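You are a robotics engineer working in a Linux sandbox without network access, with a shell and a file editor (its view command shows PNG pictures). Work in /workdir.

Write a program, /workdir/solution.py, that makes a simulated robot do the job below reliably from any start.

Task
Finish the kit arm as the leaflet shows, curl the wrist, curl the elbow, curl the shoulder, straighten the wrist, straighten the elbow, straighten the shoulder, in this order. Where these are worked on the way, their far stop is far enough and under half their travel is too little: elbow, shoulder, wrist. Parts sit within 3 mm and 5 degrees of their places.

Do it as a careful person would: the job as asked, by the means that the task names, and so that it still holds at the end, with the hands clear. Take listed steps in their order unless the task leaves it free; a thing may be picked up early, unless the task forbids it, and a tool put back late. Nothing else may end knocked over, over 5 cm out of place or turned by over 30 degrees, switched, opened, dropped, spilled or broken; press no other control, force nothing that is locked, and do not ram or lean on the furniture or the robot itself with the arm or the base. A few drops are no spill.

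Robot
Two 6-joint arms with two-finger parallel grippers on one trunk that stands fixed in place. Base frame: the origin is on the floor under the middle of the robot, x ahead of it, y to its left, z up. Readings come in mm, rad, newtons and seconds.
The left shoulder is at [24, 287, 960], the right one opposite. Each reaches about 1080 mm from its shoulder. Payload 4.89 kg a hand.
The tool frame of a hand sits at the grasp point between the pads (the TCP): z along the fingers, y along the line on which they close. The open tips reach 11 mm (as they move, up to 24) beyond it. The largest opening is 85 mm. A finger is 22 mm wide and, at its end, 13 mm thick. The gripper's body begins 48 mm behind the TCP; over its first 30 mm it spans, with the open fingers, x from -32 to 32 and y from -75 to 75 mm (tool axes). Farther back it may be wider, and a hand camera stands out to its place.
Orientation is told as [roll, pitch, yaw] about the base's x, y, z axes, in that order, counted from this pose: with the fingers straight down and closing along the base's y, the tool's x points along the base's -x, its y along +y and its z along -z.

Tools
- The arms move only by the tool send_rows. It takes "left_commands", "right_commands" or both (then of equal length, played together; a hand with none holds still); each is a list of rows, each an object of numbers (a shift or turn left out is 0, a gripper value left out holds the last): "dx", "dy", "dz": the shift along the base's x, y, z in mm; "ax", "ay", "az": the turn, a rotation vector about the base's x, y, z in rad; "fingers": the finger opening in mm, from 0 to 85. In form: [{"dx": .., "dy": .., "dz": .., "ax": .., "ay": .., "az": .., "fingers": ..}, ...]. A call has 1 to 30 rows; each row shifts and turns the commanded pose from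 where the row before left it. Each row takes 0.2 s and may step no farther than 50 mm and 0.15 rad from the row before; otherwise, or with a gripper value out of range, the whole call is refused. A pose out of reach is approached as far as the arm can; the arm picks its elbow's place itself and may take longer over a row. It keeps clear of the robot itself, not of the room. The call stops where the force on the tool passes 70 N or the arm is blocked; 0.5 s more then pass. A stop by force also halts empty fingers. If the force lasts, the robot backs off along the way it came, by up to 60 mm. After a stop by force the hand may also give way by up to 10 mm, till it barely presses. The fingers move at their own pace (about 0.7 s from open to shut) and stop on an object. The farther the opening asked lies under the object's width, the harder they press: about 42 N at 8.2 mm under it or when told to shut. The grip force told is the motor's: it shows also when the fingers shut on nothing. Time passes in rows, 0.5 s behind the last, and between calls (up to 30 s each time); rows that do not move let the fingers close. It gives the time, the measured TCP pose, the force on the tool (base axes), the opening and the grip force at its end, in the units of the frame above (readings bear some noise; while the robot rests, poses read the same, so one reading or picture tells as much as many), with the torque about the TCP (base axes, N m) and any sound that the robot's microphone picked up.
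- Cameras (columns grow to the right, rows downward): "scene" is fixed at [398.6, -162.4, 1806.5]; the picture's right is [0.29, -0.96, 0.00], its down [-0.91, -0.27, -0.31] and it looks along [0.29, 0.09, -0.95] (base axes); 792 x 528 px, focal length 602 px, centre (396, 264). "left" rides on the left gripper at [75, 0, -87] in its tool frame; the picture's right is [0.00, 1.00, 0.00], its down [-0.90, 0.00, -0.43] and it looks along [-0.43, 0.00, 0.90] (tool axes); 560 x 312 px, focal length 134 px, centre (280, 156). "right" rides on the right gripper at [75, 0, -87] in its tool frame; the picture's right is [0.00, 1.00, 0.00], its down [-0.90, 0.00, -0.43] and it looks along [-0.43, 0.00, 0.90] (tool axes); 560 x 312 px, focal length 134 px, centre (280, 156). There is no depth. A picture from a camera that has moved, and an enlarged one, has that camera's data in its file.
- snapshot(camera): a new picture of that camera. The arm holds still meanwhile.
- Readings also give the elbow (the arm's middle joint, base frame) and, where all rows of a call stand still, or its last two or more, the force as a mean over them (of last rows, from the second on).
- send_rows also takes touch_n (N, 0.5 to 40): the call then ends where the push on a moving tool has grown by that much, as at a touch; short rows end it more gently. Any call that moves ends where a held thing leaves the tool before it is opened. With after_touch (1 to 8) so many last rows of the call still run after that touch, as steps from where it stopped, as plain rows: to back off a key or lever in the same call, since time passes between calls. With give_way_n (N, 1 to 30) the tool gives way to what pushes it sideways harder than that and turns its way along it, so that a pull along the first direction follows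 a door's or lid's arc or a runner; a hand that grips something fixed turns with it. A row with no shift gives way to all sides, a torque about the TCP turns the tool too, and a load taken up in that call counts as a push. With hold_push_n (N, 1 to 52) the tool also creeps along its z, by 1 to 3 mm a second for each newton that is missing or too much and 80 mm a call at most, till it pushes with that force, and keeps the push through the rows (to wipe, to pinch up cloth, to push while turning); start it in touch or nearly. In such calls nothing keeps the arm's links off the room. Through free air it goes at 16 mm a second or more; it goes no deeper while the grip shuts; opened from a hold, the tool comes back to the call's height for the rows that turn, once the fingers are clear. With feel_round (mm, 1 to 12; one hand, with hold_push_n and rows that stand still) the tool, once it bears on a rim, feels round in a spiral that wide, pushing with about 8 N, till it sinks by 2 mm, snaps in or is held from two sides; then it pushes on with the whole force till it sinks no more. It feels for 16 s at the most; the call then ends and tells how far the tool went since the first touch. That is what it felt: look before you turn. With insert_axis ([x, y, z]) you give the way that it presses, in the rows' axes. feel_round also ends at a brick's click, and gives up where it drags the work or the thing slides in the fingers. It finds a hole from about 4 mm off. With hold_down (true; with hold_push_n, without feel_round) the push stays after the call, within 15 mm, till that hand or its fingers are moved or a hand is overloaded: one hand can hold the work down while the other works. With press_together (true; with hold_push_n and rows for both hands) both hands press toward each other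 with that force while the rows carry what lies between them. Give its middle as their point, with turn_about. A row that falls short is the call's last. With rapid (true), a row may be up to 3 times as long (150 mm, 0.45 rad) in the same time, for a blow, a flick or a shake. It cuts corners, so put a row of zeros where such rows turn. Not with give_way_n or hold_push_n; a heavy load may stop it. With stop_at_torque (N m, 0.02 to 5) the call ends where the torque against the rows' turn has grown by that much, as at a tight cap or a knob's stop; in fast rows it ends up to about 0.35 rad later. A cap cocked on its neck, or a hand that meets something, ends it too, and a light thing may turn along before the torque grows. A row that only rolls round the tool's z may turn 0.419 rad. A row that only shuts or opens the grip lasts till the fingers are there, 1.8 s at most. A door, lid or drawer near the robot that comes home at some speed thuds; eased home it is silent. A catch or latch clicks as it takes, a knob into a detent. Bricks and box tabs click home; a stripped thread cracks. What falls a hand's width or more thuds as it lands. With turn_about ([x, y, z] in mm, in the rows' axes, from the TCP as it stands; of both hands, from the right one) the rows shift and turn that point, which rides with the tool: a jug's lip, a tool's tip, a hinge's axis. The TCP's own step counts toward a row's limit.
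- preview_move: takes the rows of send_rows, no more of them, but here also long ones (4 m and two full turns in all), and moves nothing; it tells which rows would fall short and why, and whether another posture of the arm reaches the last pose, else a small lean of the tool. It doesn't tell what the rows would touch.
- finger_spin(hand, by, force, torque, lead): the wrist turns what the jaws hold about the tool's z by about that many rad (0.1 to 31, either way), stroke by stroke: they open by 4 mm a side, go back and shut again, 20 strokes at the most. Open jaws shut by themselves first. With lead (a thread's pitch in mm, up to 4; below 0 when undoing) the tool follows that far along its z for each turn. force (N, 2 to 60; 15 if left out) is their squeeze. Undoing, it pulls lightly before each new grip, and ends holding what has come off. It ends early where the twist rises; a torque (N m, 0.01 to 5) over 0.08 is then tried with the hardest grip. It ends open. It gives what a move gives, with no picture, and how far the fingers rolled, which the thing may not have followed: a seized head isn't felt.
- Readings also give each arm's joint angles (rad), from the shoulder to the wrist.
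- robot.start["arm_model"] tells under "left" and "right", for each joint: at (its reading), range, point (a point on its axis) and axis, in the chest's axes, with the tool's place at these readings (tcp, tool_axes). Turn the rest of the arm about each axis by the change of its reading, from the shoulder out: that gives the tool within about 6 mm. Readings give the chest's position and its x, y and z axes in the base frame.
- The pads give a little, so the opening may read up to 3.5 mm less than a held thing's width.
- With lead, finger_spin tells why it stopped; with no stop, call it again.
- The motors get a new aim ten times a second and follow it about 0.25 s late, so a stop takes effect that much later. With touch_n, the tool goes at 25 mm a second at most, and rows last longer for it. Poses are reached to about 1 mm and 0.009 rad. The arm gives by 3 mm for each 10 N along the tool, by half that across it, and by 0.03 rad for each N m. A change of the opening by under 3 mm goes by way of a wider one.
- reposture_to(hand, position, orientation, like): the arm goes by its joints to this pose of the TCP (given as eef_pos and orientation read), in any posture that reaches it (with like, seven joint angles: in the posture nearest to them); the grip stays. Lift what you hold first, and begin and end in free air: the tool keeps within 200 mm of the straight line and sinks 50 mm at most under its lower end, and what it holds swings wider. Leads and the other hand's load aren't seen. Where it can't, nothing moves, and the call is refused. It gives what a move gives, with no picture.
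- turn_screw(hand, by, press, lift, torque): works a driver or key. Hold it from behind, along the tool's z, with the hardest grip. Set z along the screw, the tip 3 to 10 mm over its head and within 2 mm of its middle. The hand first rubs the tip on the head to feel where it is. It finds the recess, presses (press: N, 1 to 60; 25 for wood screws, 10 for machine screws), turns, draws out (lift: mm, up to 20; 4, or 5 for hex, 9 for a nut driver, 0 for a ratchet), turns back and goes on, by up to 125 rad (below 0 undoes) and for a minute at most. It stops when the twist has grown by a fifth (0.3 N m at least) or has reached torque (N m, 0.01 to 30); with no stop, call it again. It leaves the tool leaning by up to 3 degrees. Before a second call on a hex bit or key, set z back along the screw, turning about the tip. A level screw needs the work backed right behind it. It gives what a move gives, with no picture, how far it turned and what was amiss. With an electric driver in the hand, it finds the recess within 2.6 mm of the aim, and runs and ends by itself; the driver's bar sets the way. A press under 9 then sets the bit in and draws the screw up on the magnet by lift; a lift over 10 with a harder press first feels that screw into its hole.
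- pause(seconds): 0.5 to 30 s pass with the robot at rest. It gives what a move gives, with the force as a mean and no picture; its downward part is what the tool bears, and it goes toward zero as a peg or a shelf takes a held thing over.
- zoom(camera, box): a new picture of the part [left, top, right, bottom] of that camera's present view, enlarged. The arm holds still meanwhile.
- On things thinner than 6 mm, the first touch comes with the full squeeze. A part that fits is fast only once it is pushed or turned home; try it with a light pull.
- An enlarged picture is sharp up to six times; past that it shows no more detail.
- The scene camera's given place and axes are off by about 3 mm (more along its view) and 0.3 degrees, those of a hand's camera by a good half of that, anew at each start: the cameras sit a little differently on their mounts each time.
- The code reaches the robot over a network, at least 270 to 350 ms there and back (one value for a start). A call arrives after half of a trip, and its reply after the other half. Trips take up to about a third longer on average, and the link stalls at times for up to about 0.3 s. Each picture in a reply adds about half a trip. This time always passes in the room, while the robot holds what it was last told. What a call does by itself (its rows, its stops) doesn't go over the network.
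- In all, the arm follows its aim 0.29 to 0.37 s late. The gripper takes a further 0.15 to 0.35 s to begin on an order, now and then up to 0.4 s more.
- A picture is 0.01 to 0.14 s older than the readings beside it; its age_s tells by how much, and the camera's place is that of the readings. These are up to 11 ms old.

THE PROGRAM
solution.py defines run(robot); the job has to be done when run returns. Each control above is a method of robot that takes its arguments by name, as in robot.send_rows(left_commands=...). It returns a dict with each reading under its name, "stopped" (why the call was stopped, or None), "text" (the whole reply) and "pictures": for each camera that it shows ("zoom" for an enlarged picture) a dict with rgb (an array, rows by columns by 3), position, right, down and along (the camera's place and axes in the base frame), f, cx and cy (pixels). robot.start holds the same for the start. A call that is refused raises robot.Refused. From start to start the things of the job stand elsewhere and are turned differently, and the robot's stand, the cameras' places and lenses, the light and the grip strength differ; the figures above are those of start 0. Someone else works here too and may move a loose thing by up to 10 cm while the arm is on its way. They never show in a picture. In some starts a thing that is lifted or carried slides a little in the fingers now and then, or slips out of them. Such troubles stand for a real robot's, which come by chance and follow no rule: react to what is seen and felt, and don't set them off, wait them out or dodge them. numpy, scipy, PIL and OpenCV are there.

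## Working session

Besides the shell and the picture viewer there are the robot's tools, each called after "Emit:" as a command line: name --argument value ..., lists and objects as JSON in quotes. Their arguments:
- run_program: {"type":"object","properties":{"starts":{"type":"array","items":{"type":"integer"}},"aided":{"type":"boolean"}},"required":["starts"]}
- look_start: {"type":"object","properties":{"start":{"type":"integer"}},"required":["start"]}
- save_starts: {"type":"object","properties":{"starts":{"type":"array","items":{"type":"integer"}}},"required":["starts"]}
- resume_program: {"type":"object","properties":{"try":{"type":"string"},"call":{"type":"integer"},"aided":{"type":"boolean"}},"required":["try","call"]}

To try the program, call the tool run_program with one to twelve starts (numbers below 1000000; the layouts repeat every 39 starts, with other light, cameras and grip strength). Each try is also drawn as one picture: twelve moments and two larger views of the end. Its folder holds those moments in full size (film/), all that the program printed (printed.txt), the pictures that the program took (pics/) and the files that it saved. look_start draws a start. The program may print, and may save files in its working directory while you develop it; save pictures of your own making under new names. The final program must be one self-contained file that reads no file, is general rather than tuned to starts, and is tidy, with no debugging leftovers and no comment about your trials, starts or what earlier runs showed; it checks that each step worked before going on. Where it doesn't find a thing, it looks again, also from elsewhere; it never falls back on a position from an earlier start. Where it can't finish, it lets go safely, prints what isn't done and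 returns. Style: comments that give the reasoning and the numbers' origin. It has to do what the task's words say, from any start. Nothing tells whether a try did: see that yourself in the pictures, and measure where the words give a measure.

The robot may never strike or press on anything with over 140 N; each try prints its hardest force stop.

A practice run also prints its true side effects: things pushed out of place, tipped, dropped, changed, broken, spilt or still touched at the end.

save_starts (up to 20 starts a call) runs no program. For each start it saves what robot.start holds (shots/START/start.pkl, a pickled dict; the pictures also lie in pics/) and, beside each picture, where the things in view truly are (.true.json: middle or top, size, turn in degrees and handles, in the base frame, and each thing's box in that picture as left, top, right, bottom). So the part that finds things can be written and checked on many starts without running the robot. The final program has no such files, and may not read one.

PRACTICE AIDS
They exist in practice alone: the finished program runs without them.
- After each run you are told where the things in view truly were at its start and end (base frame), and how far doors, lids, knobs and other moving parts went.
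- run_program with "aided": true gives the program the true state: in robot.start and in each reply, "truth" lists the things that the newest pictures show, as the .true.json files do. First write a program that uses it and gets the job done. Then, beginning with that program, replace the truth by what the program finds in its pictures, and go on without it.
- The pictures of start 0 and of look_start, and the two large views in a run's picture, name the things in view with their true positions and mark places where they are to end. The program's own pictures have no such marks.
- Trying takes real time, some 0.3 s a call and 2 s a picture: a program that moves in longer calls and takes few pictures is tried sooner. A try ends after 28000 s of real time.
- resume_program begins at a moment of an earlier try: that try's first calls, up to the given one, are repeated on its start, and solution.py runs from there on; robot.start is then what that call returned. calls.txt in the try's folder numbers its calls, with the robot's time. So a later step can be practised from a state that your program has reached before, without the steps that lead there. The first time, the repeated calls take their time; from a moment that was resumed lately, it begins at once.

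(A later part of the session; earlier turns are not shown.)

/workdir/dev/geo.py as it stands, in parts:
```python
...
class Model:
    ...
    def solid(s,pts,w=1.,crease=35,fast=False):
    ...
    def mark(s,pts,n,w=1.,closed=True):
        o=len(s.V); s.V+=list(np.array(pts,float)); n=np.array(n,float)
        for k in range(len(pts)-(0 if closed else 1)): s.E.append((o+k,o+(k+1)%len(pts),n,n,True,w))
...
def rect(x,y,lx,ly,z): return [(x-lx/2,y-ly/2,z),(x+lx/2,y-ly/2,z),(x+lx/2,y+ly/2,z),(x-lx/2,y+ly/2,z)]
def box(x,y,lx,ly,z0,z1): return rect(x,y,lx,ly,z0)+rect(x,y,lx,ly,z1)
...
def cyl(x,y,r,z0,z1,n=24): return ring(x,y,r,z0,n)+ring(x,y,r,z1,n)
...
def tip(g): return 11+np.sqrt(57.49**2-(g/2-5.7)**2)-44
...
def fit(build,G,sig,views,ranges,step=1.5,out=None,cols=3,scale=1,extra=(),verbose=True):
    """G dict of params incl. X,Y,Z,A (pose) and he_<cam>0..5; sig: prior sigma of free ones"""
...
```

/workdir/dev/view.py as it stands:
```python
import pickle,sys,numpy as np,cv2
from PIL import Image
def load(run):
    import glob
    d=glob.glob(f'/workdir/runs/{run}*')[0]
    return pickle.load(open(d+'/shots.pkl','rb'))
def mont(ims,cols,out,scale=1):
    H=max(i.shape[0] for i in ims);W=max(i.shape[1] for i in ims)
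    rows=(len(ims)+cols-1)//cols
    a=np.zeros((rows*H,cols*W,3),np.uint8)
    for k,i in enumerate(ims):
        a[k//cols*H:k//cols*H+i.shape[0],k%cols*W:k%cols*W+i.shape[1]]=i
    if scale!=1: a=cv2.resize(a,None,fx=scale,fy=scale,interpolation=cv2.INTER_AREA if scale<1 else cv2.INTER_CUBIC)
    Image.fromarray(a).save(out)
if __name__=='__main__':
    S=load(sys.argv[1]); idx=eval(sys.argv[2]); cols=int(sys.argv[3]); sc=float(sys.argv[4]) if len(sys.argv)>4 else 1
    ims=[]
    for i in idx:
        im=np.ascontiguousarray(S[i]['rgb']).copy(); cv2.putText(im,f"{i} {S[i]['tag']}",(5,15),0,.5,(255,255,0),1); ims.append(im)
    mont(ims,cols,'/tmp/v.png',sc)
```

View /tmp/v.png

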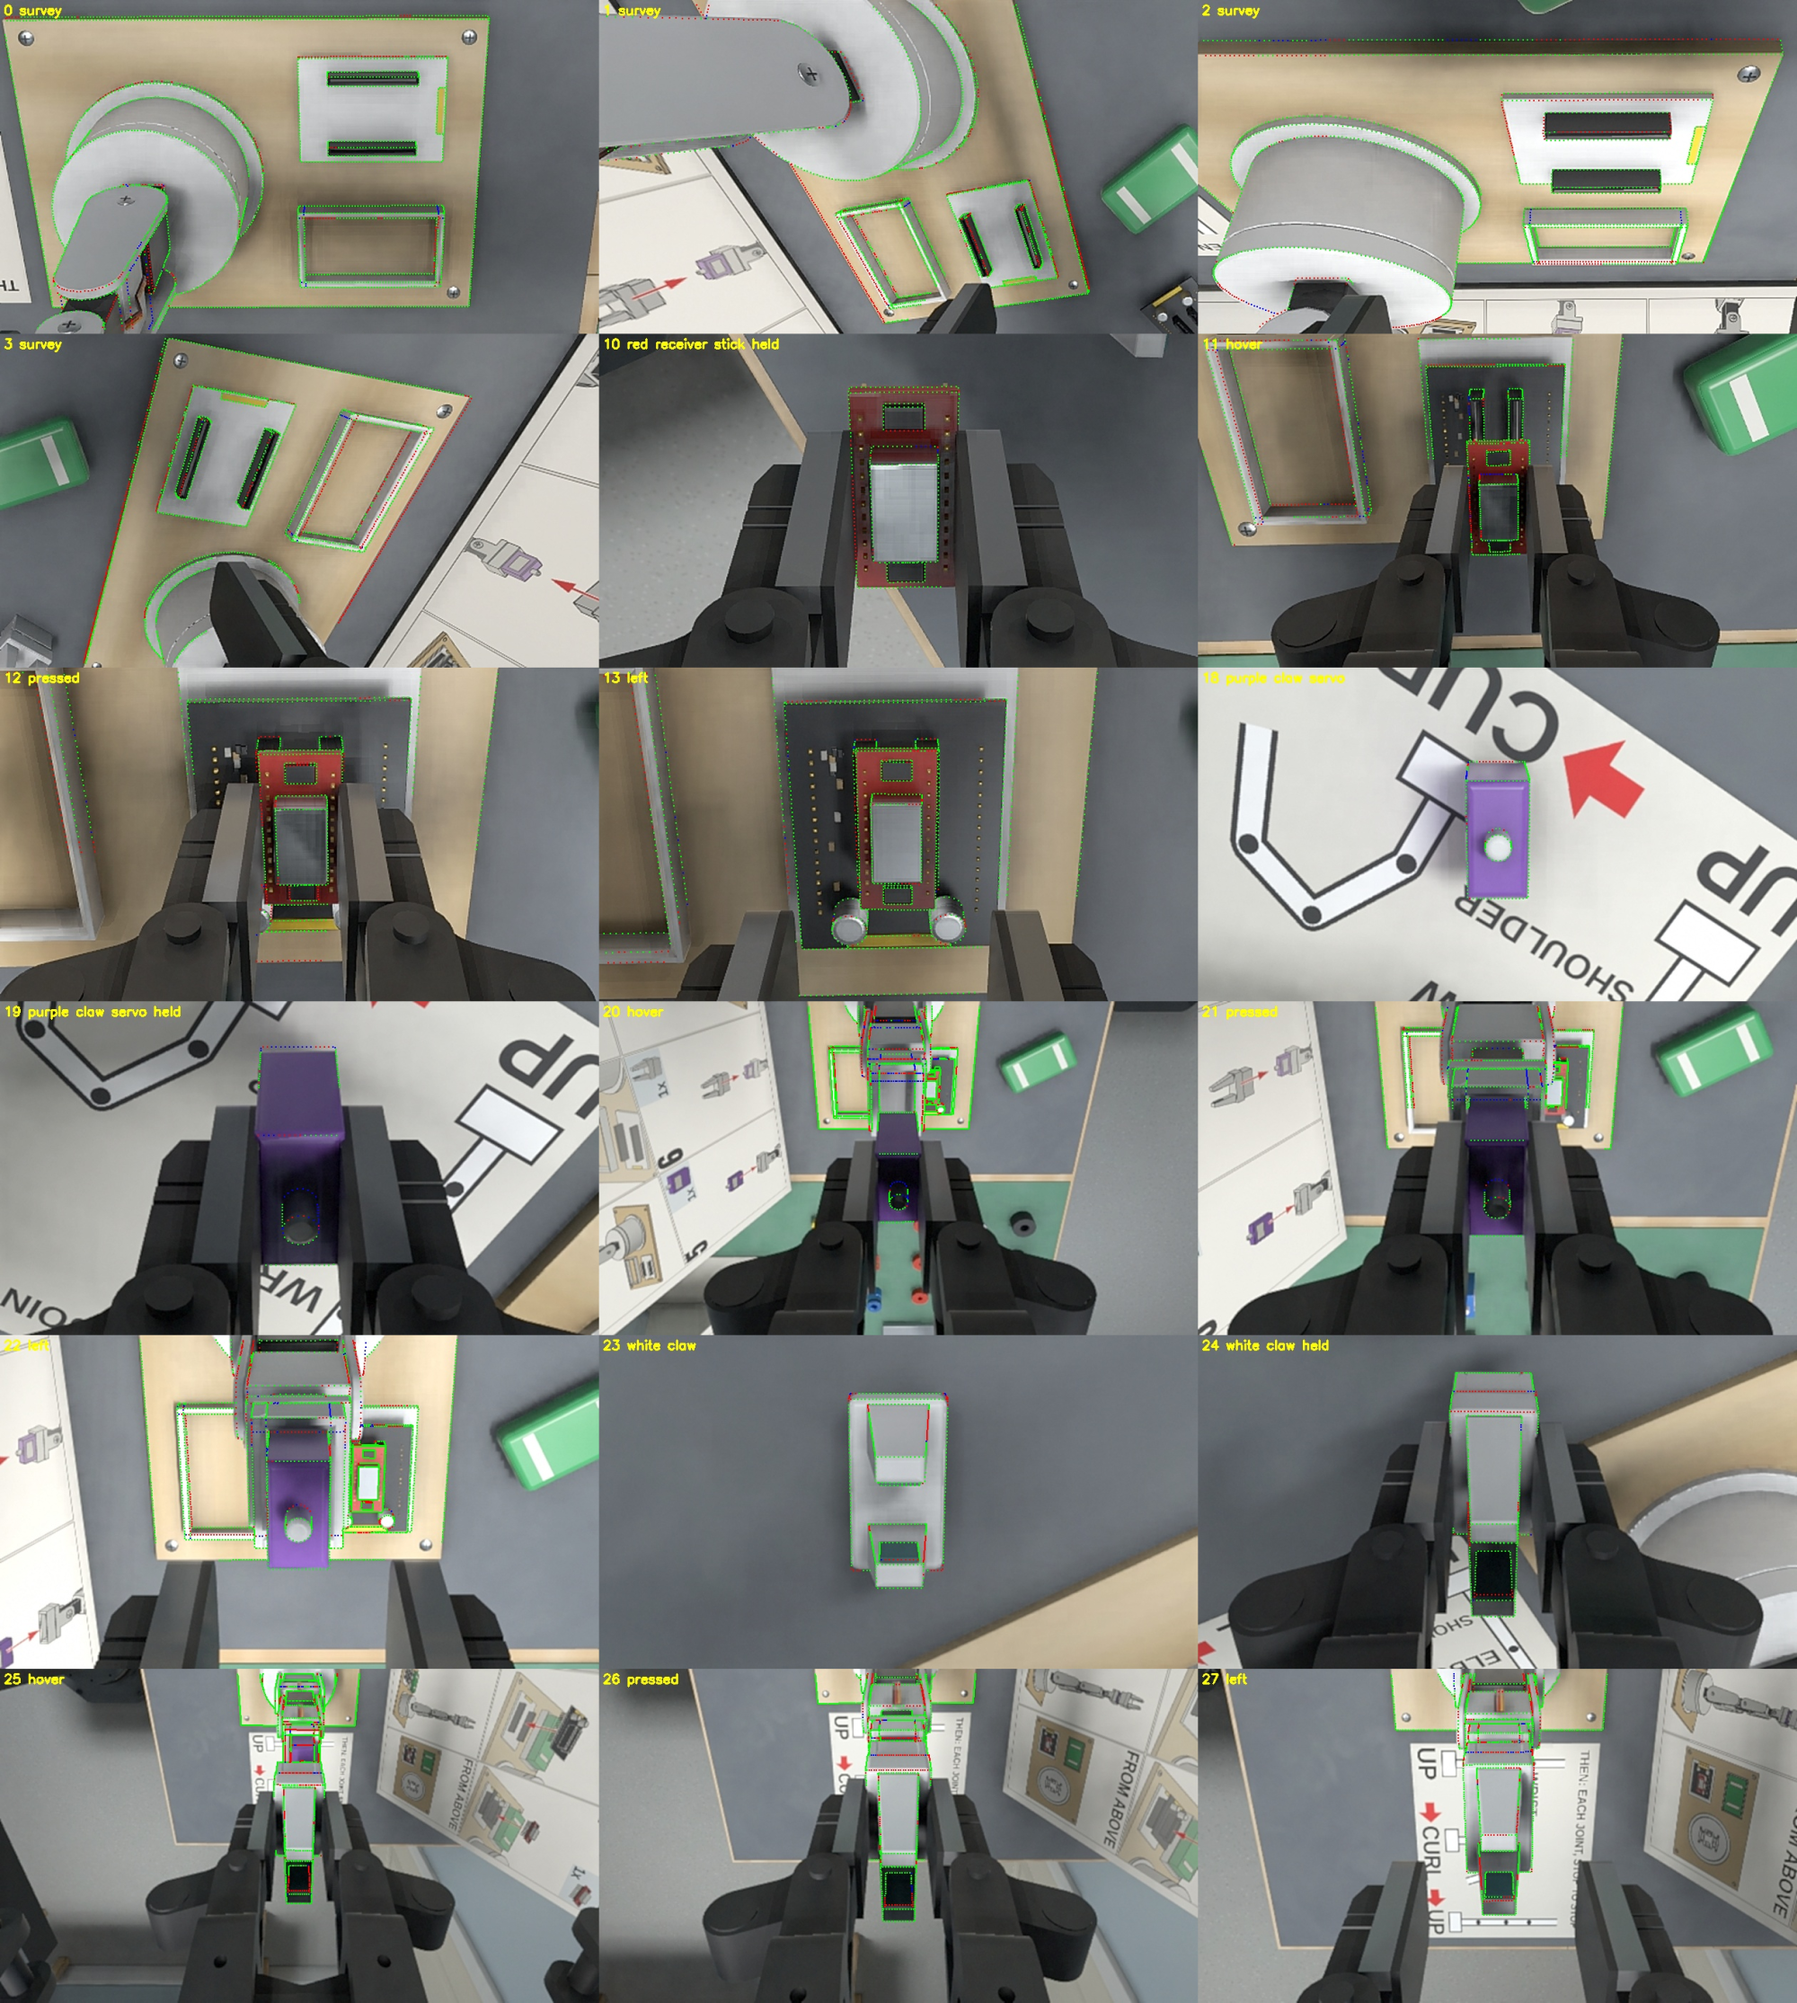

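```bash
cd /workdir/dev; cat > g8.py <<'E'
import geo
from geo import *
geo.finger_planes=lambda p:[]
a=25.5*D
he=dict(left0=-0.72,left1=-0.9,left2=-5.08,left3=1.6,left4=0.55,left5=0.5)
S=load('006')
ims=[]
for i in (22,23,24,25,26):
    p=S[i]; q=dict(p); q.update(position=np.array([75,0,-87.6]),right=np.array([0,1.,0]),down=np.array([-np.cos(a),0,-np.sin(a)]),along=np.array([-np.sin(a),0,np.cos(a)]))
    gap=p['gap']
    def fing(g):
        m=Model()
        for s in (-1,1):
            m.solid(box(0,s*(g['gap']/2+g['t']/2),g['w'],g['t'],g['tip']-g['L'],g['tip']))
            m.solid(box(0,s*(gap/2+15),40,28,tip(gap)-52,tip(gap)-38),0)
        return m
    G=dict(X=0,Y=0,Z=0,A=0,gap=gap+.01,t=7,w=22,L=37.5,tip=tip(gap),**he)
    print(gap,tip(gap),p['f'])
    G=fit(fing,G,dict(gap=1,t=1,tip=1,L=1,Y=1,w=.01),[q],[2,1.5,1,1,.7,.5,.5],step=.8,out='/tmp/f.png',cols=1,scale=1.7)
    ims.append(np.array(Image.open('/tmp/f.png')))
mont(ims,2,'/tmp/v.png')
E
python3 g8.py
```

```text
85.4 11.001137485296901 432.2
gap=85.55(0.05) t=6.58(0.05) tip=10.68(0.14) L=37.45(0.14) Y=0.05(0.02) w=22.00(0.01)
median res px 0.14145441486401028 n 389
60.4 19.008173396111502 432.2
gap=60.52(0.05) t=6.60(0.05) tip=18.61(0.19) L=37.40(0.19) Y=0.04(0.02) w=22.00(0.01)
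median res px 0.09351832352991808 n 382
37.4 23.000893742868072 432.2
gap=37.55(0.04) t=6.58(0.05) tip=22.65(0.30) L=37.37(0.30) Y=0.03(0.02) w=22.00(0.01)
median res px 0.10579120687469039 n 376
16.4 24.435616998514092 432.2
gap=16.44(0.05) t=6.61(0.05) tip=24.22(0.59) L=37.56(0.60) Y=0.03(0.02) w=22.00(0.01)
median res px 0.13944804771024516 n 234
0.0 24.20673124729292 432.2
gap=-0.00(0.05) t=6.34(0.06) tip=23.69(0.64) L=37.42(0.65) Y=-0.64(0.02) w=22.00(0.01)
median res px 0.042064519439264376 n 228
```

View /tmp/v.png

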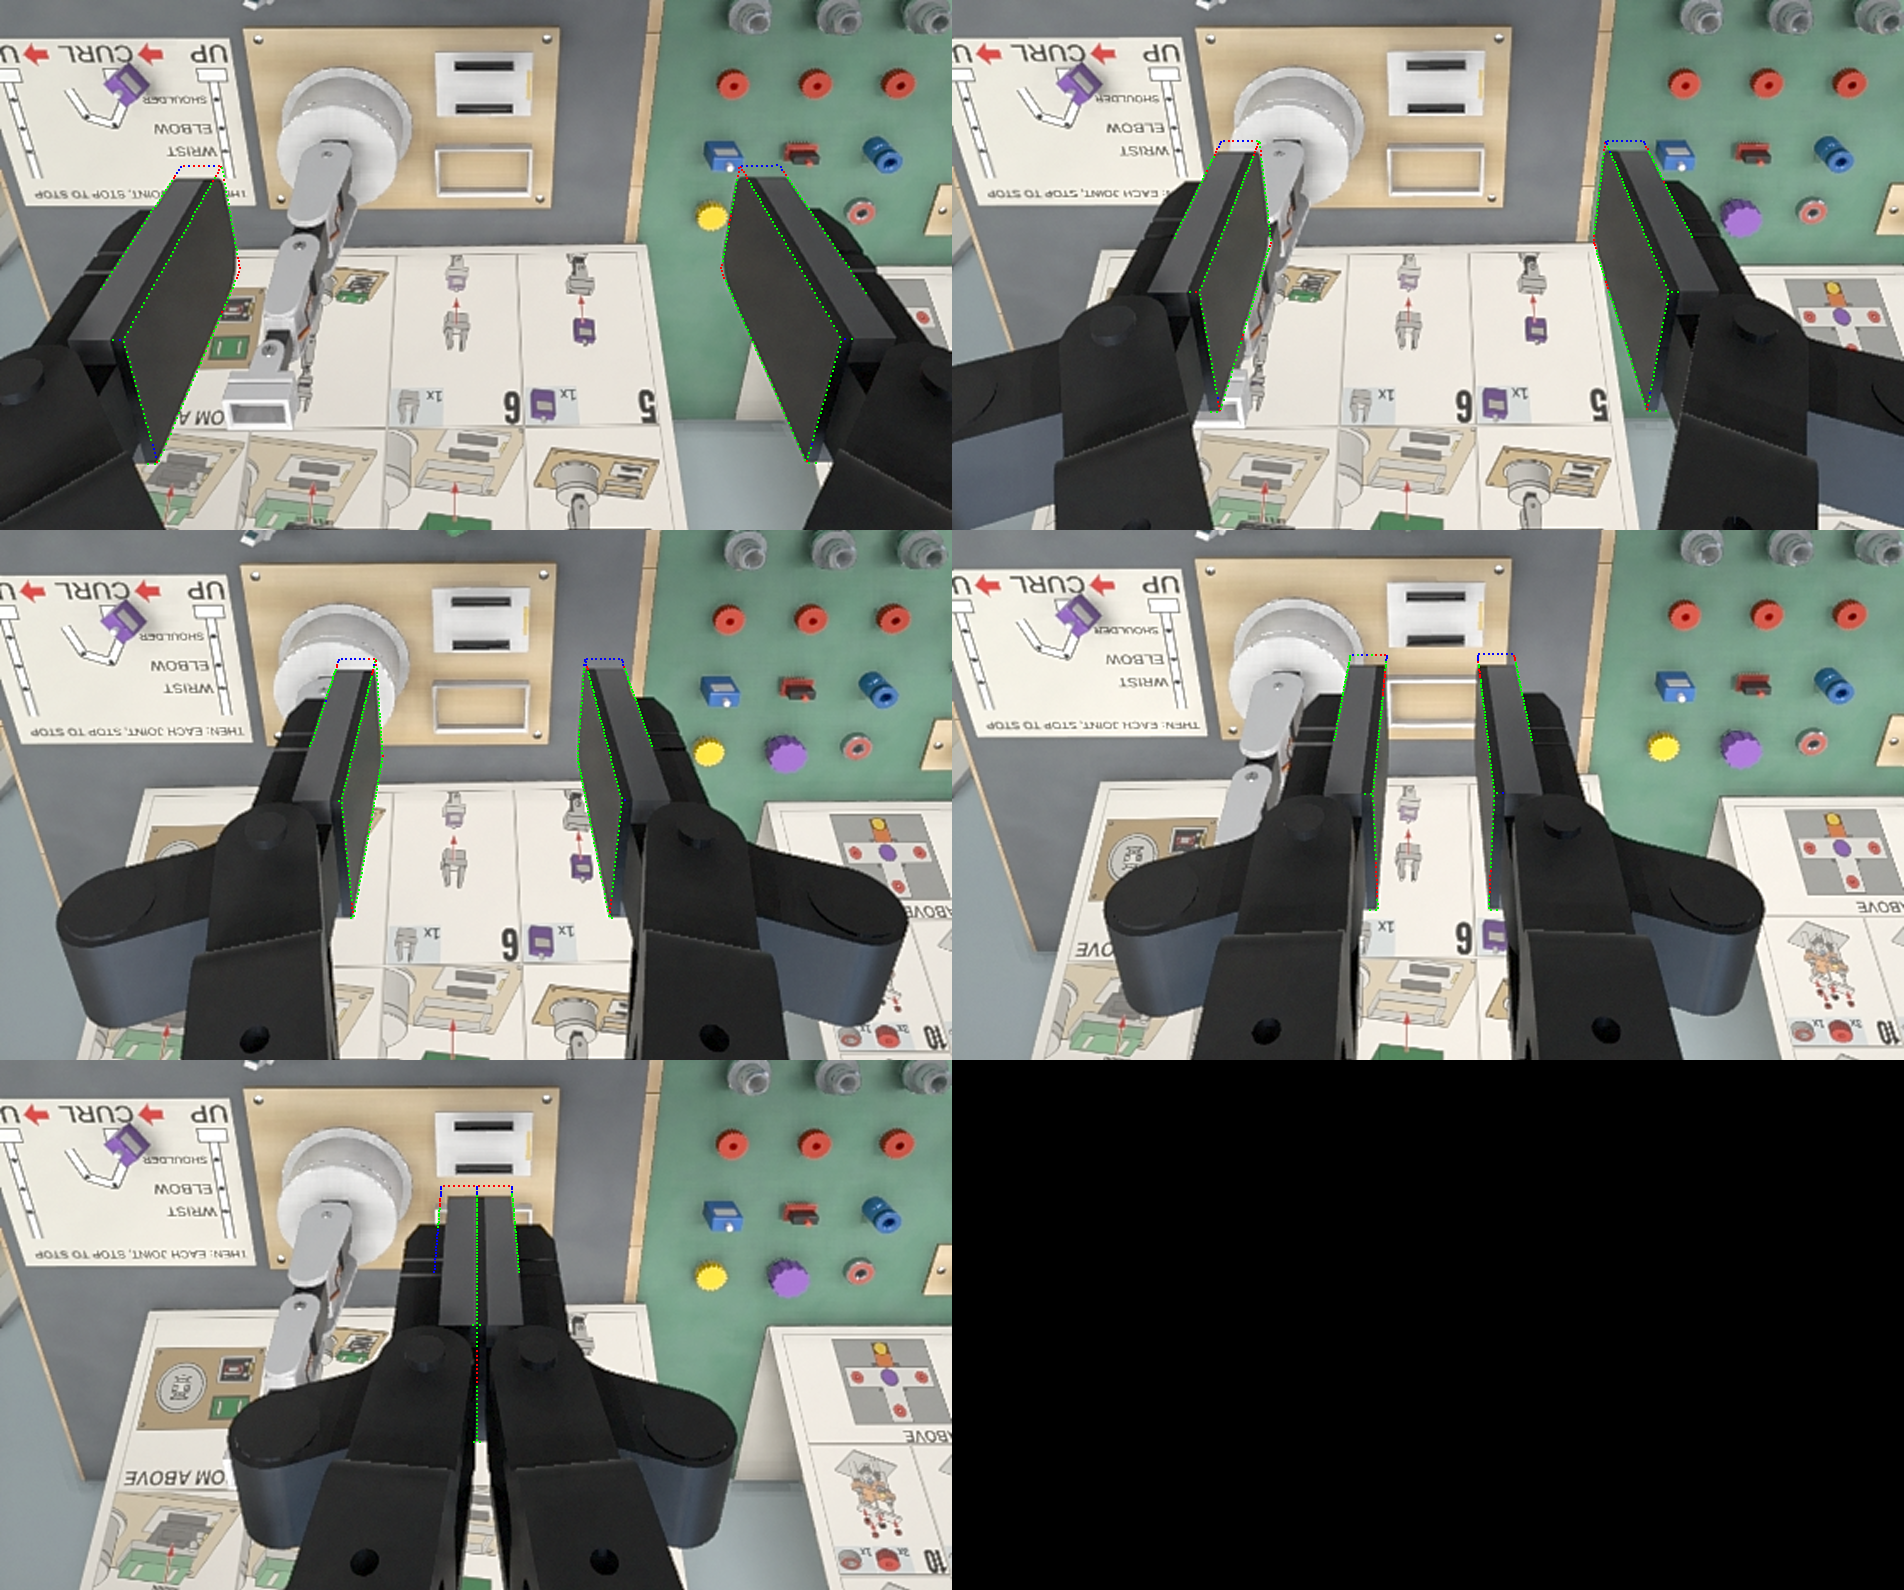

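```bash
cd /workdir/dev; cat > g9.py <<'E'
import geo
from geo import *
fp=geo.finger_planes
a=25.5*D
he=dict(left0=-0.72,left1=-0.9,left2=-5.08,left3=1.6,left4=0.55,left5=0.5)
S=load('006')
geo.finger_planes=lambda p:[]
for i in (22,23,24):
    p=S[i]; q=dict(p); q.update(position=np.array([75,0,-87.6]),right=np.array([0,1.,0]),down=np.array([-np.cos(a),0,-np.sin(a)]),along=np.array([-np.sin(a),0,np.cos(a)]))
    gap=p['gap']
    def fing(g):
        m=Model(); r=g['r']
        prof=[(sx*11,g['tip']-g['L']) for sx in (-1,1)]+[(sx*(11-r+r*np.cos(t)),g['tip']-r+r*np.sin(t)) for sx in (-1,1) for t in np.arange(5)*np.pi/8]
        for s in (-1,1):
            m.solid([(x,s*y,z) for x,z in prof for y in (g['gap']/2,g['gap']/2+g['t'])])
            m.solid(box(0,s*(gap/2+15),40,28,tip(gap)-52,tip(gap)-38),0)
        return m
    G=dict(X=0,Y=0,Z=0,A=0,gap=gap+.01,t=6.6,w=22,L=37.4,tip=tip(gap)-.3,r=4,**he)
    G=fit(fing,G,dict(gap=1,t=1,tip=1,L=1,Y=1,r=2),[q],[2,1.5,1,1,.7,.5,.5],step=.8); print(tip(gap))
geo.finger_planes=fp
def conv(S):
    o=[]
    for p in S:
        q=dict(p); t,R=p['tool']; q.update(position=t+R@[75,0,-87.6],right=R@[0,1,0],down=R@[-np.cos(a),0,-np.sin(a)],along=R@[-np.sin(a),0,np.cos(a)]); o.append(q)
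    return o
S5=conv(load('005'))
def bev(lx,ly,z0,z1,c): return box(0,0,lx,ly-2*c,z0+c,z1-c)+box(0,0,lx-2*c,ly,z0+c,z1-c)+box(0,0,lx-2*c,ly-2*c,z0,z1)
def servo(g):
    m=Model()
    m.solid(bev(g['lx'],g['ly'],0,g['h'],g['c']))
    m.solid(cyl(0,0,g['r'],g['h'],g['rz']))
    for s in (-1,1): m.mark([(x*g['mx'],s*(g['ly']/2+.1),z) for x,z in [(-1,g['m0']),(1,g['m0']),(1,g['m1']),(-1,g['m1'])]],[0,s,0])
    return m
def claw(g):
    m=Model()
    m.solid(box(0,0,g['blx'],g['bly'],0,g['z0']))
    m.solid(bev(g['lx'],g['ly'],g['z0'],g['z1'],g['c']))
    for s in (-1,1):
        m.solid(rect(s*g['fx'],0,g['flx'],g['fly'],g['z1'])+rect(s*g['tx'],0,g['tlx'],g['tly'],g['h']))
        m.solid(box(s*g['px'],0,1,g['ply'],g['p0'],g['p1']))
    return m
hr=dict(right0=-.4,right1=-.6,right2=-.5,right3=-2,right4=-2,right5=-.5); hs={k:1 for k in hr}
G=dict(X=619.1,Y=-158.8,Z=742.8,A=32,lx=23.2,ly=12.3,h=26,c=.7,r=2.5,rz=32,mx=8,m0=13.5,m1=22.7,**hr)
G=fit(servo,G,{**{k:1 for k in G if k!='Z'}},S5[35:44],[1,1,.7,.5,.5,.4,.4,.3,.3,.3],step=.5,out='/tmp/a.png')
G=dict(X=534.1,Y=-42.9,Z=742.2,A=-27.2,blx=30,bly=19,z0=14,lx=34.2,ly=19.1,z1=23.6,c=1,fx=11.6,flx=9,fly=12,tx=9.1,tlx=4.2,tly=8.2,h=52,px=6.9,ply=7,p0=40,p1=51.2,**hr)
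G=fit(claw,G,{**{k:1 for k in G if k!='Z'}},S5[26:35],[1,1,.7,.5,.5,.4,.4,.3,.3,.3],step=.5,out='/tmp/b.png')
A=np.array(Image.open('/tmp/a.png'));B=np.array(Image.open('/tmp/b.png'))
def crop(A): return [A[r*312:(r+1)*312,c*560+160:c*560+400] for r in range(3) for c in range(3)]
V=pickle.load(open('/workdir/runs/011_start12/views.pkl','rb'))
mont(crop(A)[3:]+crop(B)[3:]+[V[10]['rgb'][:,160:400],V[11]['rgb'][:,160:400],V[12]['rgb'][:,160:400]],5,'/tmp/v.png',1.6)
E
python3 g9.py
```

```text
gap=85.54(0.05) t=6.59(0.05) tip=10.72(0.15) L=37.50(0.15) Y=0.05(0.02) r=5.04(0.27)
median res px 0.1269156996107143 n 363
11.001137485296901
gap=60.51(0.05) t=6.60(0.05) tip=18.64(0.21) L=37.43(0.21) Y=0.04(0.02) r=4.90(0.34)
median res px 0.08956198727025758 n 358
19.008173396111502
gap=37.54(0.04) t=6.59(0.05) tip=22.65(0.33) L=37.39(0.34) Y=0.03(0.02) r=5.03(0.49)
median res px 0.09349054899688028 n 350
23.000893742868072
X=619.09(0.01) Y=-158.83(0.01) A=31.99(0.06) lx=23.01(0.06) ly=12.25(0.03) h=25.35(0.05) c=-0.00(0.01) r=2.49(0.02) rz=31.25(0.07) mx=8.13(0.04) m0=12.98(0.05) m1=22.20(0.06) right0=-0.48(0.04) right1=0.04(0.09) right2=0.36(0.43) right3=3.95(0.38) right4=-1.30(0.26) right5=-0.66(0.72)
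median res px 0.437121305675914 n 5306
X=534.07(0.01) Y=-42.94(0.01) A=-27.09(0.04) blx=30.22(0.07) bly=19.11(0.05) z0=13.85(0.03) lx=34.36(0.06) ly=19.21(0.04) z1=23.02(0.03) c=0.01(0.01) fx=11.75(0.03) flx=9.25(0.04) fly=11.84(0.05) tx=9.16(0.02) tlx=4.26(0.03) tly=8.29(0.04) h=51.99(0.05) px=6.84(0.02) ply=7.14(0.05) p0=40.30(0.07) p1=51.60(0.07) right0=-1.33(0.03) right1=0.04(0.06) right2=-1.28(0.29) right3=1.43(0.28) right4=2.94(0.21) right5=-0.12(0.47)
median res px 0.4208969205921251 n 9464
```

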